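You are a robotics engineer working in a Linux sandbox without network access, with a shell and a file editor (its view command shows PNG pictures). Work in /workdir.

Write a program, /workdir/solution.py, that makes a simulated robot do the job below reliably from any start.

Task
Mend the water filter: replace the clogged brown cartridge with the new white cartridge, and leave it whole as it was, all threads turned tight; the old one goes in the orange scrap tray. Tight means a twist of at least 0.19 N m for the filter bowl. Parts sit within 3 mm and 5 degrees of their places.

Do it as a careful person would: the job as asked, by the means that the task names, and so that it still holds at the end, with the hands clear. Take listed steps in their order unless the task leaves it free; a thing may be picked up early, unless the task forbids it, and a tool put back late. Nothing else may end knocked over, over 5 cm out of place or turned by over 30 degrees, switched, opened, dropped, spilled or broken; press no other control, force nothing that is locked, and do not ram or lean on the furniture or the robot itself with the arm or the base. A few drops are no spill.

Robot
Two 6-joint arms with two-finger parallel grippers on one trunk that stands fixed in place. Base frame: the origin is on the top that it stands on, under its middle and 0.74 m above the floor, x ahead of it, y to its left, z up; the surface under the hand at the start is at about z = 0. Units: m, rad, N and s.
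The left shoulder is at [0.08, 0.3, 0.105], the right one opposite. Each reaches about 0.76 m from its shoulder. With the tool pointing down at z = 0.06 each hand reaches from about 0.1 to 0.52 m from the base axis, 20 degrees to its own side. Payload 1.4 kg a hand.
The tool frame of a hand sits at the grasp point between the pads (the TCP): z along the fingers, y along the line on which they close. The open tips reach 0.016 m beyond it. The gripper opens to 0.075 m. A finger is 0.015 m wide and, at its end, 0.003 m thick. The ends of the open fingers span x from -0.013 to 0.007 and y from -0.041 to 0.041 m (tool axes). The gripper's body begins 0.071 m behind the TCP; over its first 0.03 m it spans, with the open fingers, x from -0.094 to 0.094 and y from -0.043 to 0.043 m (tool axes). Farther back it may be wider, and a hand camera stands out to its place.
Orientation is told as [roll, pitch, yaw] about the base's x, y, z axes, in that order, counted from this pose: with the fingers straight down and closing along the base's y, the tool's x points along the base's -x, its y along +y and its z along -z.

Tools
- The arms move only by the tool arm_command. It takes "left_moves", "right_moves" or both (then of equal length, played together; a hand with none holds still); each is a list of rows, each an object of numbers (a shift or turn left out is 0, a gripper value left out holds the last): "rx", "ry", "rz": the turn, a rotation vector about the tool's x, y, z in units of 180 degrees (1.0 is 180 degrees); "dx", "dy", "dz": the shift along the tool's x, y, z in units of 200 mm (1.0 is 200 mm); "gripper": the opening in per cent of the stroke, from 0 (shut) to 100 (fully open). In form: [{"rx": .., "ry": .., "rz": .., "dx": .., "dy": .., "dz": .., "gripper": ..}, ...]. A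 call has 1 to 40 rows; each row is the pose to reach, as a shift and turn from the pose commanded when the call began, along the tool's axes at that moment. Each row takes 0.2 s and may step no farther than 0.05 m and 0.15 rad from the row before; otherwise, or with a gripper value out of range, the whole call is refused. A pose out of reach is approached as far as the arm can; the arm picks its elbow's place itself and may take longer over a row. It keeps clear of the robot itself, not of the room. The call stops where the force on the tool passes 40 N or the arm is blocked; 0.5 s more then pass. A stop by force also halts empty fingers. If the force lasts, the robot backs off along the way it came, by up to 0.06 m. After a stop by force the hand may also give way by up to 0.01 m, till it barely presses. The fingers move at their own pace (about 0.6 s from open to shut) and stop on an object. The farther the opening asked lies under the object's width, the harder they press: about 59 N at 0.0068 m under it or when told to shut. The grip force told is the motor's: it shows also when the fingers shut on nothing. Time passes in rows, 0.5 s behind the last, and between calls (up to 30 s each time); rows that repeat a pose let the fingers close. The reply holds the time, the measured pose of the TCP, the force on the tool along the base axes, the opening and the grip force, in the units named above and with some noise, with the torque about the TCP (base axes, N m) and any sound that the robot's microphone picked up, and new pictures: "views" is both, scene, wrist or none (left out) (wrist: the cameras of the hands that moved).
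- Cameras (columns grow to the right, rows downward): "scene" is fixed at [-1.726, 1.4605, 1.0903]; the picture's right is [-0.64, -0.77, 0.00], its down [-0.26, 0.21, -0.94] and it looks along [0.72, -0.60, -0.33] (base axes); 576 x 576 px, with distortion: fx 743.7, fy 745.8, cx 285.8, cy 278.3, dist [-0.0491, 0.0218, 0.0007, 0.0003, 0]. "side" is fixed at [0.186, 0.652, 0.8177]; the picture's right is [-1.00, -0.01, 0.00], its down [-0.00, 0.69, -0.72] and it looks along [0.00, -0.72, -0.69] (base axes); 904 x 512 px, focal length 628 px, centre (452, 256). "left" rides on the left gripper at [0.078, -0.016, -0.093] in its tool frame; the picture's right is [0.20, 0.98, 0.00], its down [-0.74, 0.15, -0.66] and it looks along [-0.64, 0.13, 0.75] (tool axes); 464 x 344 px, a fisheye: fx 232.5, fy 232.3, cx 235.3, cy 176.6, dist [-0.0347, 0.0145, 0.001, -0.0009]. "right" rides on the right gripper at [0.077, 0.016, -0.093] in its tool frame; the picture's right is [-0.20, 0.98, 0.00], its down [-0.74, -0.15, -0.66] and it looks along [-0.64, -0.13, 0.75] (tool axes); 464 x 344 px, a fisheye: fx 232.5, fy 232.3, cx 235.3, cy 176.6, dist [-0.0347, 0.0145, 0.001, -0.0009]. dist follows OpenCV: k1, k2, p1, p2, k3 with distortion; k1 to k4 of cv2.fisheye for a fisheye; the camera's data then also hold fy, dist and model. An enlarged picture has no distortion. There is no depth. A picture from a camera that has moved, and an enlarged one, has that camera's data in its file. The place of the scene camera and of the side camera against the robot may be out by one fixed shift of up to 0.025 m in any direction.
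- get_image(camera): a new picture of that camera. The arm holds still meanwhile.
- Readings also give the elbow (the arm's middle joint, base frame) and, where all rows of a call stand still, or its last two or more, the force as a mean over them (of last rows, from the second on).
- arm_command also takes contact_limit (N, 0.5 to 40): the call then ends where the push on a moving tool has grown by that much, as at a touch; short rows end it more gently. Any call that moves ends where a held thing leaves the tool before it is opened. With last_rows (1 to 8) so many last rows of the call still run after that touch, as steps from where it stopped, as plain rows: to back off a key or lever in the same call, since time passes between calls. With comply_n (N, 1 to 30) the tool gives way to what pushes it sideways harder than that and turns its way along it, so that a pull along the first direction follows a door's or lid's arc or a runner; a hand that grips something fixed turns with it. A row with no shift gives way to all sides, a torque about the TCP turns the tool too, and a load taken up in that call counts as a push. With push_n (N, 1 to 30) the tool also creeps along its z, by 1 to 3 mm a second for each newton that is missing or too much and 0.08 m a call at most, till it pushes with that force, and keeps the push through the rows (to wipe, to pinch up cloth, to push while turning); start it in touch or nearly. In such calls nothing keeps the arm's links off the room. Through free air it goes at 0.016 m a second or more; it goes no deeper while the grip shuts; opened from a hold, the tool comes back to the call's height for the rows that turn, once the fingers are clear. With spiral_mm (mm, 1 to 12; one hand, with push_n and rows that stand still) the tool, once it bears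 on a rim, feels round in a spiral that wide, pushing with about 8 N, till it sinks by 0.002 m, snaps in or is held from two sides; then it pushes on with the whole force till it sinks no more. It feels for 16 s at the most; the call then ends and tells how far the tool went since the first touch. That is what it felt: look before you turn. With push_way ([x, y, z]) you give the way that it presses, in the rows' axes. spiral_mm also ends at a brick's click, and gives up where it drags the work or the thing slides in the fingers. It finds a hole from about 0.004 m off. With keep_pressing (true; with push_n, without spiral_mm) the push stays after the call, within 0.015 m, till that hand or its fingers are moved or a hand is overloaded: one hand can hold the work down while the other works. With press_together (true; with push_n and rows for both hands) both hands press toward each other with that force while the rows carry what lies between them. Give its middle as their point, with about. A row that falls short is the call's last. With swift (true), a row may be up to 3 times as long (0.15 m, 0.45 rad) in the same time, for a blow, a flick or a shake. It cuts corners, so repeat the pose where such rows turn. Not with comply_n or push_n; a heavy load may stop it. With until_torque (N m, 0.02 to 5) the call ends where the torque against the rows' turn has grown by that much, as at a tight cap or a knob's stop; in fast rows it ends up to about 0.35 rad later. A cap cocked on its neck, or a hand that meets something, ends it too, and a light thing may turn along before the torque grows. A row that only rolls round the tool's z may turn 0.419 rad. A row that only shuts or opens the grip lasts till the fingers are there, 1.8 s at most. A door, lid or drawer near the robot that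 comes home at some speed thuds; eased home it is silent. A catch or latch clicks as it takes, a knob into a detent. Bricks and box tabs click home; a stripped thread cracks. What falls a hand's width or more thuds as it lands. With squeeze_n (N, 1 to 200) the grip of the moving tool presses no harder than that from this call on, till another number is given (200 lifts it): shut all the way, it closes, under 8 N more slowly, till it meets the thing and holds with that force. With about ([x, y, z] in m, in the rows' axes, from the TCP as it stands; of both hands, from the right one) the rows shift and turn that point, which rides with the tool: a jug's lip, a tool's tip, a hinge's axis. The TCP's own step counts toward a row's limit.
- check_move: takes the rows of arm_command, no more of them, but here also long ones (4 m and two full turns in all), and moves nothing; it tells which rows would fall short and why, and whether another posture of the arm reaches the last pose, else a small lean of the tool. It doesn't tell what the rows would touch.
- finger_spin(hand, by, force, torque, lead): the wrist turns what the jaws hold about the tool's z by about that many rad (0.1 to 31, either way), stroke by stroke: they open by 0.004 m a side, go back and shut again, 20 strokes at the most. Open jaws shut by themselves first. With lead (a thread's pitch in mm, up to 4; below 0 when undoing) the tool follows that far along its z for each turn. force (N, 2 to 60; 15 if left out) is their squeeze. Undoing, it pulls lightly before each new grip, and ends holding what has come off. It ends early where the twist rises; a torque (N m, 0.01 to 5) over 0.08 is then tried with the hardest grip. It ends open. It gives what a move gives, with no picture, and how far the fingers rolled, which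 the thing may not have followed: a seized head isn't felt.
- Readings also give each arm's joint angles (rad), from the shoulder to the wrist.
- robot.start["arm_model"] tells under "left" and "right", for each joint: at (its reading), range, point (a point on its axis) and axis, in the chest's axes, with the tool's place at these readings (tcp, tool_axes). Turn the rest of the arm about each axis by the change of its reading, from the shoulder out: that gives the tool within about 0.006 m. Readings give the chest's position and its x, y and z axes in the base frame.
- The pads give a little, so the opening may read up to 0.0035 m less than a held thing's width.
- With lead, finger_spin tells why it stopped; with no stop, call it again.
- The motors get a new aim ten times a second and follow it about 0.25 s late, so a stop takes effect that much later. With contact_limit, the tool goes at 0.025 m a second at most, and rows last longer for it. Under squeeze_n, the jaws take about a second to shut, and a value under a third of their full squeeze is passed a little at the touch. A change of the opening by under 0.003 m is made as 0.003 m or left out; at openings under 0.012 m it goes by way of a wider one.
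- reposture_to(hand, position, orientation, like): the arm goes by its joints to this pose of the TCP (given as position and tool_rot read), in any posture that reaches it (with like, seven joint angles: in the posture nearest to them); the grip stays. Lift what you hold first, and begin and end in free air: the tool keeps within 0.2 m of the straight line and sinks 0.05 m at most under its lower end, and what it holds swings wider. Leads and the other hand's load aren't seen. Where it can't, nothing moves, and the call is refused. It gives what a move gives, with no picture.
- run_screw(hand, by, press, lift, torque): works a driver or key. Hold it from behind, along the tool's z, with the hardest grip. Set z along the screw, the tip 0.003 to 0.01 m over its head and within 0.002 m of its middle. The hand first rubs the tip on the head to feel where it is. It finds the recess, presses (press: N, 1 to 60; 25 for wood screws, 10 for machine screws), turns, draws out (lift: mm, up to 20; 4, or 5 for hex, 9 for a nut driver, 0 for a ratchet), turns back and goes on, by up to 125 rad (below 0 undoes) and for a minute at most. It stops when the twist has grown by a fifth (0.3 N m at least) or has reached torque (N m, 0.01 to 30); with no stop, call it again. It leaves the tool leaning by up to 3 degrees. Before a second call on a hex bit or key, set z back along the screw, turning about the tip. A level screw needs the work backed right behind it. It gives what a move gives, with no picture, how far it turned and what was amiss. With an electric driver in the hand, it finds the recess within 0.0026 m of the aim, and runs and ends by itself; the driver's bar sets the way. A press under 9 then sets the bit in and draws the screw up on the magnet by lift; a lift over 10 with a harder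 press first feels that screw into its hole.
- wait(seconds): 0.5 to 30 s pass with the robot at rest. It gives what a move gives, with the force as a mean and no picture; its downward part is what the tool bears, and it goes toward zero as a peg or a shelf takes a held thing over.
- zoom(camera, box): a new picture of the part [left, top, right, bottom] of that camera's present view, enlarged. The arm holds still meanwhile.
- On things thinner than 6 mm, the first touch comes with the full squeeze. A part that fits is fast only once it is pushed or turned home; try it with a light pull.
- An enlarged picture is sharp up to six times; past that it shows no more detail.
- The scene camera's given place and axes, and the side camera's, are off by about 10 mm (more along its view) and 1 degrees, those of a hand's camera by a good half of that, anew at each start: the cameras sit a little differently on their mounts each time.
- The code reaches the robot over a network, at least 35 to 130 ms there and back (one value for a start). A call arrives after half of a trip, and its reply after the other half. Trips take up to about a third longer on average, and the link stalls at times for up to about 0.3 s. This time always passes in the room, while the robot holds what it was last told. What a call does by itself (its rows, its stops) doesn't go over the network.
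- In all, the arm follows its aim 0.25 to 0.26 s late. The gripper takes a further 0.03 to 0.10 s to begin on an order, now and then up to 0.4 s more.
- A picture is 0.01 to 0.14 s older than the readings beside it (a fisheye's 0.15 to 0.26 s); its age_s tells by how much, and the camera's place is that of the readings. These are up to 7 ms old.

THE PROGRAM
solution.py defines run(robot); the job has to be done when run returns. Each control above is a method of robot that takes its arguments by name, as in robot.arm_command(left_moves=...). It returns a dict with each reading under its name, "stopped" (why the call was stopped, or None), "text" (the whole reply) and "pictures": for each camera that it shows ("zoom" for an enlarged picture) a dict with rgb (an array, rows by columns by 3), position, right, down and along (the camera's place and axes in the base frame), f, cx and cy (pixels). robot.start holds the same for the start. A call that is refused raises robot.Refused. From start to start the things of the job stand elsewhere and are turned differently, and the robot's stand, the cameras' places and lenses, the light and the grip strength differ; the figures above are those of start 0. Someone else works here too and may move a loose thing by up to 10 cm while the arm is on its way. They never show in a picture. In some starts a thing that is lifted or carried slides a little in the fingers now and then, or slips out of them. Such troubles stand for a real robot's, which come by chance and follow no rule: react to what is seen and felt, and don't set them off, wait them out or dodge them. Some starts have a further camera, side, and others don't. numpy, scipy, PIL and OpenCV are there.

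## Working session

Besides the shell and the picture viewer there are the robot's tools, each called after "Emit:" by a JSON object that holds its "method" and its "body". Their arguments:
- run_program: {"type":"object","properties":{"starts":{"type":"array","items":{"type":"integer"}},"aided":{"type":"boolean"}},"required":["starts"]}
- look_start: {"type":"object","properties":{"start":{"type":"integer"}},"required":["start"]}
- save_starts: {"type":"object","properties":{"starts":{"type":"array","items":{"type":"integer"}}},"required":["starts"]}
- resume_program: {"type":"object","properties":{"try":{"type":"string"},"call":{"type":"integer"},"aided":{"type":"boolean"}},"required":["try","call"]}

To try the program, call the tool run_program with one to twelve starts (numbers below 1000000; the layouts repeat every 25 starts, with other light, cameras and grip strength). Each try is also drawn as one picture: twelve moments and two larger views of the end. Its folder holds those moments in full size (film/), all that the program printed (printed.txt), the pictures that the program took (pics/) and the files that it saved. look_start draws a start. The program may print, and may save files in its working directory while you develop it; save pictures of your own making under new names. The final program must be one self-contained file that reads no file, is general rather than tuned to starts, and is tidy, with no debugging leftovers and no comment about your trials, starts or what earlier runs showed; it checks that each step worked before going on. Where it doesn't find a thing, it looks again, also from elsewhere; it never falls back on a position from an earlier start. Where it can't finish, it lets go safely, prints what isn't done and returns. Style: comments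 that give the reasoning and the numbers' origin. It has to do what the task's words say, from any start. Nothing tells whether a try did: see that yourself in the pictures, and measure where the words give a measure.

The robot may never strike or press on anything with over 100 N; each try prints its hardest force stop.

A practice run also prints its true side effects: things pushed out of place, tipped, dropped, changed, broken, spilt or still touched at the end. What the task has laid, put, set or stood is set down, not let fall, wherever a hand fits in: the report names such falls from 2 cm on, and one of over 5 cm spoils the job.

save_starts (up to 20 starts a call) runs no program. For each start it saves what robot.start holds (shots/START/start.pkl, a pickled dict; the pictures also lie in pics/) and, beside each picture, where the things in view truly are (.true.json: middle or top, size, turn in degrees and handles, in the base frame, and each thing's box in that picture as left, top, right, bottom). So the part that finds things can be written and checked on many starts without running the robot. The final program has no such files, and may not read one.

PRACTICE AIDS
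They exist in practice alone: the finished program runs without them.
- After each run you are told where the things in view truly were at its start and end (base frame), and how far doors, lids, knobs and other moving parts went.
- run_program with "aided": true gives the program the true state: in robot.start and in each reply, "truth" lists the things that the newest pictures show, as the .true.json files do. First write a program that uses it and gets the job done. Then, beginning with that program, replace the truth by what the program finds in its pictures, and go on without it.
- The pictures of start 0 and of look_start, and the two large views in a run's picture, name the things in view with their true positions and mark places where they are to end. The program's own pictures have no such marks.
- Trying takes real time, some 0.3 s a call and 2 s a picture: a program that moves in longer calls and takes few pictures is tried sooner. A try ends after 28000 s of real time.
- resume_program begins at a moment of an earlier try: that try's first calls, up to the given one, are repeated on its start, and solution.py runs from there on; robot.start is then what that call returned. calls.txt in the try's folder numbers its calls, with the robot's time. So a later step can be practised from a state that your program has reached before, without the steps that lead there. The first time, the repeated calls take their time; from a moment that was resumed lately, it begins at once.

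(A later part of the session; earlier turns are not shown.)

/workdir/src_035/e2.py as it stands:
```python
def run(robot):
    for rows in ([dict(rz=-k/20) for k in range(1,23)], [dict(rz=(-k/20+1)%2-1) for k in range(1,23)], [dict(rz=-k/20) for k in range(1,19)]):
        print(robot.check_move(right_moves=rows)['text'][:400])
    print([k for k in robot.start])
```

```bash
cd /workdir; cat src/p8.py
```

```text
    # ---------------------------------------------------------- handling

    def rest(self, arm):
        if len(arm.line(arm.rest, 0.005)) > 1:
            arm.travel(arm.rest)

    def steer(self, arm, thing, seen, goal, tolerance):
        """Moves the hand until a picture shows it at goal(seen). Returns the thing's pose as last seen."""
        def miss():
            point, (p, R) = arm.held.pose[0] if arm.held else PINCH, goal(seen)
            off = (p - arm.pose[0] + (R - arm.pose[1]) @ point) @ seen[1]
            return np.hypot(norm(off * [1, 1, 0.3 if arm.held else 1]), 0.02 * norm(rotvec(R @ arm.pose[1].T)))

        for _ in range(8):
            if miss() < tolerance:
                break
            arm.glide(goal(seen))
            seen = self.sight(arm, thing, seen)
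        if miss() > tolerance + (0.0015 if arm.held and BOWL not in arm.held.parts else 0.003):
            raise Trouble(f"the {arm.side} hand stays {miss():.4f} m off its place at the {thing.name}")
        return seen

    def sight(self, arm, thing, seen):
        view = self.look(arm, thing)
        if arm.held:
            self.measure_load(view)
        return self.follow(view, thing, seen)

    def close_in(self, arm, pile, seen, slot, back):
        """From that far back, brings the open fingers round a pile until it is at slot in tool axes."""
        R = arm.aim[1]
        for left in [back] + [stage for stage in (0.05, 0.02, 0) if stage < back - 0.02]:
            seen = self.steer(arm, pile, seen, lambda at: backed(mated(slot, at, R), left), 0.0015 + 0.05 * left)
            arm.way_out = backed(arm.aim, back - left)
        return seen

    def approach(self, arm, pile, level, hold, yaw, back):
        """Sets the open hand for a hold on the parts from that level up. Returns the pile's pose as seen."""
        self.rest(arm.other)
        arm.grip(FULL_OPENING)
        goal = shifted(grasp(hold, yaw), pile.pose[0] + level * UP)
        arm.travel(backed(goal, back))
        seen = self.find(arm, pile, np.clip(arm.clearance(*goal, pile, FULL_OPENING), ENOUGH, 0.025))
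        return self.close_in(arm, pile, seen, raised(inverse(grasp(hold, 0)), -level), back)

    def clasp(self, arm, width, squeeze):
        """The pads give by up to 0.0035, and the knob is 0.003 wider across its corners."""
        arm.grip(0, squeeze)
        if not -0.005 < arm.gap - width < 0.004:
            raise Trouble(f"the {arm.side} fingers shut to {arm.gap:.4f} m where {width:.4f} m was due")

    def withdraw(self, arm, opening=FULL_OPENING):
        """Takes the strain off the wrist, so that it doesn't spring, then opens and draws back."""
        arm.play([arm.pose])
        arm.grip(opening)
        arm.held = None
        arm.back_out()

    def take(self, pile, parts, arm, hold, yaw):
        """Grips parts, lifts them clear of their pile, and sees what has come up."""
        level, back, lift = pile.level(parts[0]), stand_off(parts, hold), lift_of(parts, pile)
        seen = self.approach(arm, pile, level, hold, yaw, back)
        self.clasp(arm, 2 * Pile(parts).reach, SQUEEZE)
        seen = self.sight(arm, pile, seen)
        start, whole = arm.pose, compose(inverse(arm.pose), seen)
        heights = np.linspace(0, lift, int(lift / 0.028) + 1)[1:]  # the bowl has only 0.003 to spare round the stack
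        arm.nudge(shifted(start, heights[0] * seen[1][:, 2]), 0.004)
        risen = arm.pose[0][2] - start[0][2]
        load = risen > 0.7 * heights[0] and self.parting(self.look(arm, pile), pile, parts, seen, whole)
        if not load:
            if arm.gap > Pile(parts).reach:
                self.lower(arm, risen)
            self.screwed = pile is self.filter and parts[0] is BOWL
            raise Trouble(f"the {parts[0].name} didn't come up")
        lifted = pile.level(load[0])
        arm.held, arm.way_out = Pile(load, raised(whole, lifted)), None
        arm.hold, arm.stance = Hold(hold.height + level - lifted, hold.tilt), yawed(-yaw) @ seen[1]
        del pile.parts[-len(load):]
        if pile.parts:
            self.place(pile, pile.pose)
        else:
            self.piles.remove(pile)
            del self.room[pile]
        for height in heights[:-1]:
            seen = self.centre(arm, pile, seen, lifted + height, start[1], 0.002)
        if len(heights) > 1:
            arm.glide(shifted(arm.pose, heights[0] * seen[1][:, 2]))

    def parting(self, view, pile, parts, seen, whole):
        """What came up and sits well in the hand: the parts meant, a mesh without its cartridge, or None.

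        Each reading of the picture counts by the length of edge that it explains beyond chance, which gives 0.45.
        """
        def fit(some, pose, spread):
            return view.fit(Pile(some).shape(), pose, spread, Pile(some).pivot) if some else Sight(pose, 0, 0)

        def score(*sights):
            return sum((sight.match - 0.45) * sight.length for sight in sights)

        screens, choices = view.screens, [(score(fit(pile.parts, seen, likely(0.002, 0.015))), None)]
        for load in [parts] + [[LOWER_MESH]] * (parts[1:] == [LOWER_MESH]):
            view.screens = screens
            came = fit(load, compose(view.tool, raised(whole, pile.level(load[0]))), likely(0.002, 0.015))
            view.screens = screens + [(Pile(load).screen(), came.pose)]
            stayed = fit(pile.parts[:-len(load)], seen, likely(0.005, 0.08))
            choices.append((score(came, stayed), load if came.match > 0.55 else None))
        return max(choices, key=lambda choice: choice[0])[1]

    def centre(self, arm, pile, seen, height, R, tolerance):
        """Brings the load's underside onto a pile's axis at that height."""
        return self.steer(arm, pile, seen, lambda at: mated(arm.held.pose, raised(at, height), R), tolerance)

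    def hover(self, arm, foot, place, yaw):
        """Carries the load until its foot (in tool axes) is at place."""
        self.rest(arm.other)
        arm.travel(mated(foot, (place, yawed(yaw) @ arm.stance), leaning(yaw, arm.hold.tilt)))

    def lower(self, arm, depth):
        """Goes down until the load stands, and returns how far that was.

        Then the reading no longer follows, or the force rises. In free air the lag changes by under 0.005.
        """
        heights, forces, lag = [arm.pose[0][2]], [arm.force[2]], arm.pose[0] - arm.aim[0]
        while heights[0] - heights[-1] < depth and norm(arm.pose[0] - arm.aim[0] - lag) < 0.007:
            stopped = arm.play([shifted(arm.aim, -0.0025 * UP)])
            heights.append(arm.pose[0][2])
            forces.append(arm.force[2])
            if stopped:
                raise Trouble(f"the {arm.side} hand was stopped on its way down: {stopped}")
            if len(heights) > 3 and (heights[-4] - heights[-1] < 0.0025 or forces[-1] > np.median(forces[:-1]) + 7):
                break
        return heights[0] - heights[-1]

    def set_aside(self, arm):
        pile = arm.held
        place, yaw = self.free_place(arm, pile.parts, arm.hold)
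        self.hover(arm, pile.pose, place + 0.045 * UP, yaw)
        self.measure_load(self.look(arm))
        above = mated(pile.pose, (place + 0.045 * UP, yawed(yaw) @ arm.stance), arm.aim[1])
        arm.glide(shifted(above, -0.01 * UP))
        # The table should be met 0.035 further down; the readings are up to 0.02 out.
        if not 0.01 < self.lower(arm, 0.06) < 0.06:
            self.places = self.places[norm((self.places - place)[:, :2], axis=1) > 0.07]
            arm.glide(above)
            raise Trouble(f"the place meant for the {pile.name} isn't bare table")
        seen, arm.way_out = compose(arm.pose, pile.pose), backed(arm.pose, stand_off(pile.parts, arm.hold))
        self.piles.append(pile)
        self.room_to_press *= 0.5 if pile.parts == [WHITE] else 1  # it won't get much better than this
        self.place(pile, (seen[0] * [1, 1, 0], LEVEL))
        self.withdraw(arm)
        self.find(arm, pile)

    def scrap(self, arm, yaw):
        def foot():
            return arm.held.pose if arm.held.pose[1][2, 2] < 0 else compose(arm.held.pose, UPSIDE_DOWN)

        self.hover(arm, foot(), self.tray.pose[0] + 0.055 * UP, yaw)
        seen, arm.way_out = self.find(arm, self.tray), arm.aim
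        for height in (0.055, self.tray.floor + 0.015):
            arm.glide(mated(foot(), raised(seen, height), arm.aim[1]))
            seen = self.sight(arm, self.tray, seen)
        if not 0.005 < self.lower(arm, 0.03) < 0.03:
            raise Trouble("the tray's floor isn't where it was seen")
        arm.way_out = backed(arm.pose, 0.06)
        self.withdraw(arm, 0.066)  # the tray is only 0.11 wide

    def stack(self, arm, target, yaw):
        """Puts the load on a pile: centres it over the spigot by sight, lowers it and sees that it is home."""
        parts = arm.held.parts
        level, lift = Pile(target.parts + parts).level(parts[0]), lift_of(parts, target)
        # A hand that tilts far has its camera near the bowl's rim, and sees the stack only from further back.
        back = np.interp(arm.hold.tilt, [30 * DEG, 45 * DEG], [0, 0.07]) * heading(yaw) * (BOWL in parts)
        self.hover(arm, arm.held.pose, target.pose[0] + (level + lift) * UP - back, yaw)
        R, seen = arm.aim[1], self.find(arm, target)
        arm.way_out = arm.aim
        for height in np.linspace(lift, 0.012, int(lift / 0.027) + 1):
            seen = self.centre(arm, target, seen, level + height, R, 0.003 if height == lift else 0.002 if parts[0] is BOWL and height > 0.02 else 0.001)
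        for _ in range(4):
            arm.nudge(mated(arm.held.pose, raised(seen, level - 0.0015), R), 0.002)
            if parts == [LOWER_MESH]:  # it hides its cartridge, so the depth has to tell; the next lift tries the fit
                self.press(arm, -seen[1][:, 2])
            else:
                seen = self.sight(arm, target, seen)
            offset = compose(inverse(raised(seen, level)), compose(arm.pose, arm.held.pose))[0]
            say('OFFSET', mm(offset))
            if offset[2] < SPIGOT / 2 and (parts == [LOWER_MESH] or norm(offset[:2]) < 0.003):
                break
            arm.glide(shifted(arm.pose, (0.012 - offset[2]) * seen[1][:, 2]))
            seen = self.centre(arm, target, self.sight(arm, target, seen), level + 0.012, R, 0.0006)
        else:
            raise Trouble(f"the {parts[0].name} doesn't go home on the {target.name}")
        target.parts += parts
        self.place(target, target.pose)
        arm.way_out = backed(arm.pose, stand_off(parts, arm.hold))
        self.withdraw(arm)
        self.find(arm, target)

    def press(self, arm, way):
        """A push fit takes up to 25 N. The reading may be 5 N out, and a step adds up to 5 N."""
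        arm.grip(0, 200)
        for _ in range(25):
            if arm.play([shifted(arm.aim, 0.0015 * way)]) or -arm.force @ way > 30:
                arm.play([arm.pose])
                return
        raise Trouble("the mesh meets nothing to press on")

    def pull_apart(self, arm):
        """The other hand takes the brown cartridge from below, and the two pull it off the mesh."""
        other, (middle, yaw) = arm.other, meeting(arm)
        self.rest(other)
        arm.travel(mated(arm.held.pose, (middle + 0.015 * heading(yaw), -leaning(yaw, 90 * DEG)), leaning(yaw, 90 * DEG + STRAIGHT)))
        self.measure_load(self.look(arm))
        pair = Pile(arm.held.parts, compose(arm.pose, arm.held.pose))
        slot = compose(inverse(grasp(FROM_BELOW, 0)), UPSIDE_DOWN)
        other.grip(FULL_OPENING)
        other.travel(backed(mated(slot, pair.pose, leaning(yaw + np.pi, 90 * DEG + STRAIGHT)), 0.075))
        other.way_out = other.aim
        view = self.look(other)
        # Two arms' errors add up here.
        sights = [view.fit(pair.shape(), shifted(pair.pose, by), likely(0.012, 0.06), pair.pivot)
                  for by in np.vstack([np.zeros(3), 0.015 * LEVEL, -0.015 * LEVEL])]
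        sight = max(sights, key=lambda sight: sight.match)
        if sight.match < pair.least_match:
            raise Trouble("the brown cartridge can't be made out from the other hand")
        seen = self.close_in(other, pair, sight.pose, slot, 0.075)
        self.clasp(other, 2 * BROWN.radius, 200)
        arm.grip(0, 200)
        slot = compose(inverse(other.pose), self.sight(other, pair, seen))
        ways = {arm: arm.pose[1] @ arm.held.pose[1][:, 2], other: -other.pose[1] @ slot[1][:, 2]}
        starts = {hand: hand.pose for hand in ways}
        play({hand: [shifted(hand.aim, way * pull) for pull in np.linspace(0.002, 0.03, 15)] for hand, way in ways.items()})
        play({hand: [hand.pose] for hand in ways})  # with the strain off, the readings tell how far the parts are apart
        parted = sum((hand.pose[0] - starts[hand][0]) @ way for hand, way in ways.items())
        if parted < 2 * SPIGOT or min(arm.gap, other.gap) < 0.045:
            raise Trouble("the brown cartridge didn't come off the mesh")
        other.held, other.hold, other.stance, other.way_out = Pile([BROWN], slot), FROM_BELOW, LEVEL, None
        arm.held = Pile([LOWER_MESH], raised(arm.held.pose, BROWN.height))
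        arm.hold = Hold(arm.hold.height - BROWN.height, STRAIGHT)
        for hand in ways:
            hand.grip(0, SQUEEZE)
        play({hand: hand.line(shifted(hand.aim, 0.03 * way)) for hand, way in ways.items()})
        for hand in ways:
            self.measure_load(self.look(hand))

    # --------------------------------------------------------- the thread

    def strokes(self, way):
        """Works the knob like a ratchet, counter-clockwise (way 1) or clockwise (-1).

        Each time that the knob is freshly gripped, yields the arm, the filter as seen and the angle to turn by.
        """
        arm, hold, yaw, angle = ratchet(self.arms, self.filter)
        seen = self.approach(arm, self.filter, self.filter.level(BOWL), hold, yaw + angle * (way < 0), 0.06)
        R, self.drift = arm.aim[1], np.zeros(3)
        while True:
            self.clasp(arm, KNOB, SQUEEZE)
            start, loose = arm.aim, self.filter.loose
            yield arm, seen, way * angle
            arm.play([arm.pose])
            arm.grip(KNOB + 0.02)
            axis = seen[1][:, 2]
            start = shifted(start, (self.filter.loose - loose) * axis)
            back = arc(arm.aim, seen, rotvec(start[1] @ arm.aim[1].T) @ axis, 0.12)
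            # The way back is 0.004 higher, or the open tips would drag the cap along.
            arm.play([shifted(pose, 0.004 * axis) for pose in bent(back, start[0] - back[-1][0])] + [start])
            arm.way_out = backed(start, 0.06)
            slot = raised(inverse(grasp(hold, 0)), -self.filter.level(BOWL))
            seen = self.steer(arm, self.filter, self.sight(arm, self.filter, seen), lambda at: mated(slot, at, R), 0.003)

    def turn(self, arm, seen, angle, step, **options):
        """One stroke, along the thread. Returns whether it was stopped, and how far it went.

        Where the knob pulls the hand off its arc, the next stroke allows for that: a strained thread binds.
        """
        R, strain, axis = arm.pose[1], arm.pose[0] - arm.aim[0], seen[1][:, 2]
        poses = bent(arc(arm.aim, seen, angle, step), PITCH * angle / (2 * np.pi) * axis + self.drift)
        stopped = arm.play(poses[1:], **options)
        if not stopped:
            self.drift = (self.drift + 0.7 * (arm.pose[0] - arm.aim[0] - strain)).clip(-0.008, 0.008)
        turned = rotvec(arm.pose[1] @ R.T) @ axis
        self.filter.loose = np.clip(self.filter.loose + PITCH * turned / (2 * np.pi), 0, THREAD)
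        arm.way_out = backed(arm.pose, 0.06)
        return stopped, abs(turned)

    def lifts(self, arm, seen):
        """A light pull: a bowl in its thread rises by under 0.002, a free one by nearly all of it."""
        arm.play([arm.pose])
        aim, start = arm.aim, arm.pose[0]
        arm.play(arm.line(shifted(arm.pose, 0.007 * seen[1][:, 2]), 0.004))
        rise = (arm.pose[0] - start) @ seen[1][:, 2]
        arm.play(arm.line(aim, 0.004))
        return rise > 0.0035

    def unscrew(self):
        total, free = 0.0, 0
        for arm, seen, angle in self.strokes(1):
            total += self.turn(arm, seen, angle, 0.12)[1]
            free = free + 1 if self.filter.loose > 0.85 * THREAD and self.lifts(arm, seen) else 0
            if free == 2:
                break
            if total > 12 * np.pi:
                raise Trouble("the bowl doesn't come off its thread")
        self.screwed = False
        self.withdraw(arm)

    def twist(self, arm, seen):
        """Winds up the wrist in small steps. Returns the greatest twist that the bowl stands still against."""
        greatest = 0.0
        for _ in range(10):
            arm.play(arc(arm.aim, seen, -2 * DEG, 1)[-1:] * 3)
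            greatest = max(greatest, (arm.torque + np.cross(arm.pose[0] - seen[0], arm.force)) @ seen[1][:, 2])
            if greatest > TIGHT:
                break
        return greatest

    def tighten(self):
        self.screwed, total = True, 0.0
        for arm, seen, angle in self.strokes(-1):
            arm.play([shifted(arm.aim, -0.002 * seen[1][:, 2])])  # a light push starts the thread
            stopped, turned = self.turn(arm, seen, angle, 0.06, until_torque=0.3)
            total += turned
            if stopped and turned < 20 * DEG and self.twist(arm, seen) > TIGHT:
                break
            if total > 12 * np.pi:
                raise Trouble("the bowl doesn't come tight")
        self.withdraw(arm)
        if self.filter.loose > THREAD / 2:
            self.unscrew()
            raise Trouble("the bowl binds before the end of its thread")

    # ----------------------------------------------------------- mishaps

    def recover(self):
        """After a failed step: takes the hands out of their work, and notes what they have lost."""
        for arm in sorted(self.arms, key=lambda arm: bool(arm.held)):
            if arm.held and arm.gap < 2 * arm.held.reach - 0.012:
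                lost, arm.held = arm.held, None
                self.piles.append(lost)
                self.place(lost, (compose(arm.pose, lost.pose)[0] * [1, 1, 0], LEVEL))
            if arm.way_out and not arm.held:
                self.withdraw(arm)
            elif arm.way_out:
                arm.back_out()

    def work(self):
        """Goes from step to step. A thing that has moved calls for a new plan; a failure also for a new way."""
        failures = 0
        for _ in range(MAX_STEPS):
            try:
                self.recover()
                if self.step():
                    return
                failures = self.replans = 0
            except Moved as trouble:
                self.replans += 1
                print(f"Planning anew: {trouble}.")
            except (Trouble, self.robot.Refused) as trouble:
                failures += 1
                if failures > MAX_FAILURES:
                    raise
                print(f"Trying again: {trouble}.")
                for arm in self.arms:
                    arm.failed.append(arm.joints(arm.pose))
        raise Trouble("the job takes too many steps")

    def clear_hands(self):
        """Sets down whatever is still held, and takes the hands away."""
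        for arm in self.arms * 3:
            try:
                self.recover()
                if arm.held:
                    self.set_aside(arm)
                self.rest(arm)
            except (Trouble, self.robot.Refused) as trouble:
                print(f"The {arm.side} hand isn't clear yet: {trouble}.")

    def undone(self):
        at_hand = [part for pile in self.piles + [arm.held for arm in self.arms if arm.held] for part in pile.parts]
        missing = [part.name for part in MENDED if part not in self.filter.parts]
        return (["the brown cartridge isn't in the tray"] * (BROWN in at_hand)
                + [f"the filter lacks the {', '.join(missing)}"] * bool(missing) + ["the bowl isn't tight"] * (not missing))


def run(robot):
    job = Job(robot)
    try:
        job.survey()
        job.work()
        print("Done: the filter is whole and tight, and the brown cartridge is in the tray.")
    except (Trouble, robot.Refused) as trouble:
        print(f"Not done, since {trouble}: {'; '.join(job.undone())}.")
    job.clear_hands()
```

```bash
cd /workdir; cat src/dev0.py src/x0.py d.sh b.sh dev/ed.py dev/ld.py dev/m1.py dev/all.sh dev/o.sh dev/l.sh; cat /tmp/e2.py
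```

```text
# DEV ONLY
import pickle, time, os, traceback, glob
np.set_printoptions(precision=1, suppress=True, linewidth=250)
PARTS={p.name:p for p in CLOGGED+[WHITE]}
class D: n=0; t=0; views=[]; out=None; truth=None; depth=0
def say(*a):
    D.out=D.out or open('dev.txt','w'); print('%4d %6.1f'%(D.n,D.t),' '*D.depth,*a,file=D.out,flush=True)
def mm(v): return '['+' '.join('%.1f'%(x*1000) for x in v)+']'
def dg(v): return '['+' '.join('%.1f'%(x/DEG) for x in v)+']'
def tstr(T,keys=None):
    return ' '.join('%s(%d %d %d t%d%s)'%(t['name'].replace('clogged ','').replace('filter ','').replace('orange scrap ','')[:4],*np.round(np.array(t['centre'])*1000),t['tilt'],' y%d'%t['yaw'] if 'bowl' in t['name'] else '') for t in sorted([t for t in T if 'centre' in t and 'leaflet' not in t['name']],key=lambda t:t['centre'][2]))
class Proxy:
    def __init__(s,r): s.r=r; s.start=r.start; s.Refused=r.Refused
    def __getattr__(s,name):
        def f(**kw):
            D.n+=1; r=getattr(s.r,name)(**kw); D.t=r.get('t',D.t); D.last=r
            if 'truth' in r: D.truth=r['truth']
            if name=='check_move' and 'every row is in reach' not in r['text']: say('CHECK',r['text'][:300].replace('\n',' '))
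            if name=='arm_command':
                extra=[l for l in r['text'].split('\n') if not any(l.startswith(k) for k in('t:','left_','right_','chest','left joints allow','right joints allow','stops so far'))]
                if extra or r['stopped']: say('NOTE',r['stopped'],extra)
            return r
        return f
_play=play
def play(moves, gripper=None, **options):
    r=_play(moves,gripper,**options)
    for a in moves: say('.',a.side[0],'n%d'%len(moves[a]),'' if gripper is None else 'g%d'%gripper,*options.values(),'p',mm(a.pose[0]),'aim-p',mm(a.aim[0]-a.pose[0]),dg(rotvec(a.aim[1]@a.pose[1].T)),'F',a.force,'T',mm(a.torque),'gap %.1f'%(a.gap*1000),*['Y%d/%d'%(t['yaw'],t['centre'][2]*1000) for t in D.truth or [] if 'bowl' in t['name'] and 'centre' in t])
    return r
_fit=View.fit
def fit(s,shape,pose,spread,*a,**k):
    r=_fit(s,shape,pose,spread,*a,**k)
    if hasattr(s,'rec'):
        s.rec['fits'].append((vars(shape),pose,r.pose,r.match,r.length,[(vars(x),p) for x,p in s.screens],spread,a,k))
        if not D.quiet: say('fit %.2f L%.2f'%(r.match,r.length),'at',mm(r.pose[0]),'moved',mm(r.pose[0]-pose[0]),'lean',dg(r.pose[1][:2,2]),'<-',traceback.extract_stack()[-2].name)
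    return r
View.fit=fit; D.quiet=False
_look=Job.look
def look(s,arm,at=None):
    v=_look(s,arm,at); pic=dict(D.last['pictures'][arm.side])
    v.rec=dict(n=D.n,side=arm.side,pic=pic,gap=arm.gap,camera=arm.camera,given=arm.given_camera,tint=arm.table_tint,fits=[],truth=D.last.get('truth')); D.views.append(v.rec)
    if D.last.get('truth') and not D.quiet: say('LOOK',arm.side[0],tstr(D.last['truth']))
    return v
Job.look=look
def desc(x):
    if isinstance(x,Arm): return x.side
    if isinstance(x,(Pile,Tray)): return x.name
    if isinstance(x,Hold): return 'h%.3f/t%d'%(x.height,round(x.tilt/DEG))
    if isinstance(x,list): return '+'.join(p.name[:3] for p in x)
    if isinstance(x,float): return '%.4f'%x
    if isinstance(x,Part): return x.name
    return ''
def traced(name):
    g=getattr(Job,name)
    def f(s,*a):
        say('>',name,*[desc(x) for x in a]); D.depth+=1; q=D.quiet; D.quiet=q or name in('survey','seek')
        try: r=g(s,*a)
        except Trouble as e: say('! TROUBLE',e); raise
        finally: D.depth-=1; D.quiet=q
        if name in('parting','lower','lifts','twist'): say('<',name,desc(r) or r)
        return r
    setattr(Job,name,f)
for _n in 'survey seek take set_aside scrap stack pull_apart unscrew tighten recover parting lower lifts press twist withdraw close_in centre'.split(): traced(_n)
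def pstate(p): return p and dict(vars(p),parts=[x.name for x in p.parts])
def pload(d):
    if not d: return None
    p=Pile([]); vars(p).update(d); p.parts=[PARTS[n] for n in d['parts']]; return p
SKIP=('base','robot','room','arms','filter','tray','leaflet','piles','other','held','hold')
_step=Job.step
def step(s):
    st=dict(n=D.n,start=s.robot.start,piles=[pstate(p) for p in s.piles],tray=s.tray.pose,leaflet=s.leaflet.pose,job={k:v for k,v in vars(s).items() if k not in SKIP},
            arms=[(pstate(a.held),a.hold and tuple(a.hold),{k:v for k,v in vars(a).items() if k not in SKIP}) for a in s.arms])
    pickle.dump(st,open('state_%d.pkl'%D.n,'wb')); say('STEP',[desc(p.parts) for p in s.piles],[a.held and desc(a.held.parts) for a in s.arms])
    if STOP_AT and STOP_AT(s): raise SystemExit
    return _step(s)
Job.step=step; STOP_AT=None
_run=run
def run(robot):
    r=Proxy(robot); t0=time.time()
    if robot.start.get('t',0)>1:
        st=pickle.load(open(open('/workdir/resume.txt').read().strip(),'rb')); D.n=st['n']; r.start=st['start']
        def survey(s):
            s.piles=[pload(p) for p in st['piles']]; s.filter=s.piles[0]; s.tray.pose=st['tray']; s.leaflet.pose=st['leaflet']; vars(s).update(st['job'])
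            for a,(h,hold,v) in zip(s.arms,st['arms']): vars(a).update(v); a.held=pload(h); a.hold=hold and Hold(*hold)
            for th in (s.tray,s.leaflet,*s.piles): s.place(th,th.pose)
            s.room['wall']=wall_behind(s.filter.pose,s.leaflet.pose)
        Job.survey=survey
    try: _run(r)
    except SystemExit: pass
    except Exception: say(traceback.format_exc()); print(traceback.format_exc()[-600:])
    finally: pickle.dump(D.views,open('views.pkl','wb')); say('END real %.0f cpu %.0f'%(time.time()-t0,time.process_time()))
MAX_FAILURES = 3
#!/bin/sh
cd /workdir; ./b.sh p1.py p2.py p3.py p4.py p5.py p6.py p7.py p8.py dev0.py "$@"; python3 -c "import solution"
#!/bin/sh
cd /workdir/src; cat "$@" > ../solution.py
def sub(f,a,b,n=1):
    s=open('/workdir/src/'+f).read(); assert s.count(a)>=1,(f,a); open('/workdir/src/'+f,'w').write(s.replace(a,b) if n==0 else s.replace(a,b,n))
def func(f,name,text,indent='    '):
    """replace def name up to the next thing at the same or lower indent"""
    import re
    s=open('/workdir/src/'+f).read(); m=re.search(r'^%sdef %s\(.*?(?=\n\n+(?:%s)?\S|\Z)'%(indent,name,indent),s,re.S|re.M); assert m,name
    tail=s[m.end():]; open('/workdir/src/'+f,'w').write(s[:m.start()]+text.strip('\n')+(tail if tail else '\n'))
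# load a saved state into a mock job
exec(open('/workdir/dev/off.py').read()); use('p1','p2','p3','p4','p5','p6','p7_8') if 0 else None
use('p1','p2','p3','p4','p5','p6'); exec(compile(open('/workdir/src/p7.py').read()+open('/workdir/src/p8.py').read(),'p78','exec'))
PARTS={p.name:p for p in CLOGGED+[WHITE]}
def pload(d):
    if not d: return None
    p=Pile([]); vars(p).update(d); p.parts=[PARTS[n] for n in d['parts']]; return p
def job(run,n):
    st=pickle.load(open(glob.glob(f'/workdir/runs/{run}*/state_{n}.pkl')[0],'rb')); m=Mock(0); m.start=st['start']; s=Job(m)
    s.piles=[pload(p) for p in st['piles']]; s.filter=s.piles[0]; s.tray.pose=st['tray']; s.leaflet.pose=st['leaflet']; vars(s).update(st['job'])
    for a,(h,hold,v) in zip(s.arms,st['arms']): vars(a).update(v); a.held=pload(h); a.hold=hold and Hold(*hold); m.P[a.side]=a.aim
    for th in (s.tray,s.leaflet,*s.piles): s.place(th,th.pose)
    s.room['wall']=wall_behind(s.filter.pose,s.leaflet.pose); return s
# logic test: perfect robot, stubbed perception
exec(open('/workdir/dev/off.py').read()); exec(compile(open('/workdir/solution.py').read(),'solution.py','exec'))
import traceback
say=mm=lambda *a:0
class V:
    def __init__(s,arm): s.arm=arm; s.tool=arm.pose; s.screens=[]; s.eye=arm.pose[0]
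    def fit(s,shape,pose,*a): return Sight(pose,0.9,0.3)
class J(Job):
    def look(s,arm,at=None): return V(arm)
    def survey(s):
        T=truth(s.n); play({a:rise(a) for a in s.arms})
        for k,th in (('filter',s.filter),('white',s.piles[1]),('tray',s.tray),('leaflet',s.leaflet)): s.place(th,(T[k][0],yawed(T[k][1])))
        s.room['wall']=wall_behind(s.filter.pose,s.leaflet.pose)
        G=GRID[::4,::4].reshape(-1,3); w=np.min([G[:,0]+.06,.59-G[:,0],.54-abs(G[:,1])],0)
        if s.n%25 in(1,2): w=np.min([G[:,0]+.06,(.344-G[:,0]*.82-G[:,1]*.72),G[:,1]+.56],0)
        for a in s.arms: w=np.minimum(w,a.base(G)-.005)
        for k,b in s.room.items():
            if k!='table': w=np.minimum(w,b(G+.003*UP)-.012)
        s.places=G+w[:,None]*UP
        if s.n>=25:
            g=np.random.default_rng(s.n)
            for th in (s.filter,s.piles[1],s.tray,s.leaflet): s.place(th,shifted(th.pose,g.normal(0,.008,3)*[1,1,0]))
            th=(s.piles[1],s.tray)[g.integers(2)]; p0=th.pose
            for _ in range(200):
                p=shifted(p0,heading(np.array(g.uniform(0,6.3)))*g.uniform(.03,.1))
                if min([b(p[0]+.005*UP) for k,b in s.room.items() if k is not th and k!='table']+[a.base(p[0]) for a in s.arms])>th.reach+.03 and p[0][0]>0: s.place(th,p); s.log.append('moved %s(%.2f,%.2f)'%(th.name[:5],*p[0][:2])); break
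        for a in s.arms: s.rest(a)
    def clasp(s,arm,width,squeeze): s.robot.W[arm.side]=width; Job.clasp(s,arm,width,squeeze)
    def parting(s,view,pile,parts,seen,whole): return parts
    def take(s,pile,parts,arm,hold,yaw):
        s.want=parts[0]; s.log.append('%s take %s t%d'%(arm.side[0],parts[0].name[:5],round(hold.tilt/DEG))); Job.take(s,pile,parts,arm,hold,yaw)
    def set_aside(s,arm): Job.set_aside(s,arm); s.log.append('aside(%.2f,%.2f)'%tuple(s.piles[-1].pose[0][:2]))
    def lower(s,arm,depth): d=depth-.02 if depth>.04 else .015; arm.play(arm.line(shifted(arm.aim,-d*UP))); return d
    def lifts(s,arm,seen): return s.filter.loose>=THREAD
    def press(s,arm,way): pass
    def tighten(s):
        for k,(arm,seen,angle) in enumerate(s.strokes(-1)):
            s.turn(arm,seen,angle,.06)
            if k==2: break
        s.log.append('%s tight %d'%(arm.side[0],angle/DEG)); s.withdraw(arm)
class M(Mock):
    W={}
    def arm_command(s,**kw):
        Mock.arm_command(s,**kw)
        for k in s.G: s.G[k]=max(s.G[k],s.W.get(k,0)) if s.G[k]<.01 else s.G[k]
        return s.reply()
for n in map(int,sys.argv[1:]):
    m=M(n%25); j=J(m); j.n=n; j.log=[]; t0=time.time()
    try:
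        j.survey()
        for _ in range(25):
            if j.step(): break
        for a in j.arms: j.rest(a)
        print(n,'OK' if j.filter.parts==MENDED else 'BAD',round(m.t),m.calls,round(time.time()-t0),'; '.join(j.log),flush=True)
    except Trouble as e: print(n,'TROUBLE',e,'; '.join(j.log),[f.name for f in traceback.extract_tb(e.__traceback__)][2:],flush=True)
cd /workdir; ./b.sh p1.py p2.py p3.py p4.py p5.py p6.py p7.py p8.py; a=${1:-0}; (python3 dev/m1.py $(seq $a $((a+12))) > /tmp/a.txt 2>&1 &  python3 dev/m1.py $(seq $((a+13)) $((a+24))) > /tmp/b.txt 2>&1; wait); cat /tmp/a.txt /tmp/b.txt | sed 's/ take//g; s/aside//g' | cut -c1-320
#!/bin/sh
# overview of troubles
for d in /workdir/runs/$1*; do echo "== $(basename $d) $(tail -1 $d/dev.txt | sed 's/  */ /g')"; grep -E "TROUBLE|CHECK|NOTE|< twist|Traceback" $d/dev.txt | grep -v "torque grew\|hardest press of base, trunk or arm so far: [0-9]* N'\]$" | sed 's/  */ /g' | uniq | cut -c1-${2:-190} | head -${3:-14}; done
#!/bin/sh
# l.sh run from to
awk -v a=$2 -v b=$3 '$1>=a && $1<=b' /workdir/runs/$1*/dev.txt | grep -v 'NOTE None \["[a-z]* joints allow[^"]*"\]$' | sed 's/  */ /g' | cut -c1-${4:-200}
exec(open('/workdir/dev/ed.py').read())
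sub('p2.py','least = min(0.012, clearance(ends).min() - 0.002)','least = min(0.012 if seed else 0.024, clearance(ends).min() - 0.002)')
sub('p2.py','''    def azimuth(self, point):''','''    def misses(self, pile):
        """Whether the fingers have shut too far to be holding a pile."""
        return self.gap < 2 * pile.reach - 0.012

    def azimuth(self, point):''')
sub('p3.py','''Sight = namedtuple("Sight", "pose match length")  # match: the share of the edges, that long in all, that fit
''','''Sight = namedtuple("Sight", "pose match length")  # match: the share of the edges, that long in all, that fit


def evidence(*sights):
    """The length of edge that fits beyond chance, which gives a match of 0.45. Rival readings of a picture go by it."""
    return sum((sight.match - 0.45) * sight.length for sight in sights)
''')
sub('p4.py','''    def foot_of(self, part):''','''    def from_(self, part):
        return self.parts[self.parts.index(part):]

    def foot_of(self, part):''')
sub('p4.py','def from_(self, part):','def upward_of(self, part):')

sub('p7.py','''        self.replans = 0  # how often the present step has been planned anew
''','''        self.astray = []  # things that have to be looked for
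        self.replans = self.failures = 0  # how often the present step has been planned anew, and has failed
''')
func('p7.py','seek','''
    def seek(self, thing):
        """Looks for a thing from high up, with each hand that is free to roll. A fall may have parted it."""
        parted = isinstance(thing, Pile) and RESIN in thing.parts and CARBON in thing.parts
        halves = [Pile(parts, thing.pose) for parts in (UPPER_PARTS[:2], UPPER_PARTS[2:])] * parted
        for looks, arm in itertools.product((FIRST_LOOKS, FURTHER_LOOKS), self.arms):
            if arm.held and arm.held.parts != [LOWER_MESH]:
                continue
            if not arm.other.held:
                self.rest(arm.other)
            views = list(self.tour(arm, looks))
            weight, pose, found = max(((*place_in(views, guess, 0.4), guess) for guess in [thing] + halves),
                                      key=lambda choice: choice[0])
            if pose:
                self.astray.remove(thing)
                if found is not thing:
                    thing.parts, other = found.parts, halves[found is halves[0]]
                    self.piles.append(other)
                    self.astray.append(other)
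                return self.place(thing, pose)
        raise Trouble(f"the {thing.name} is nowhere to be seen")
''')
```

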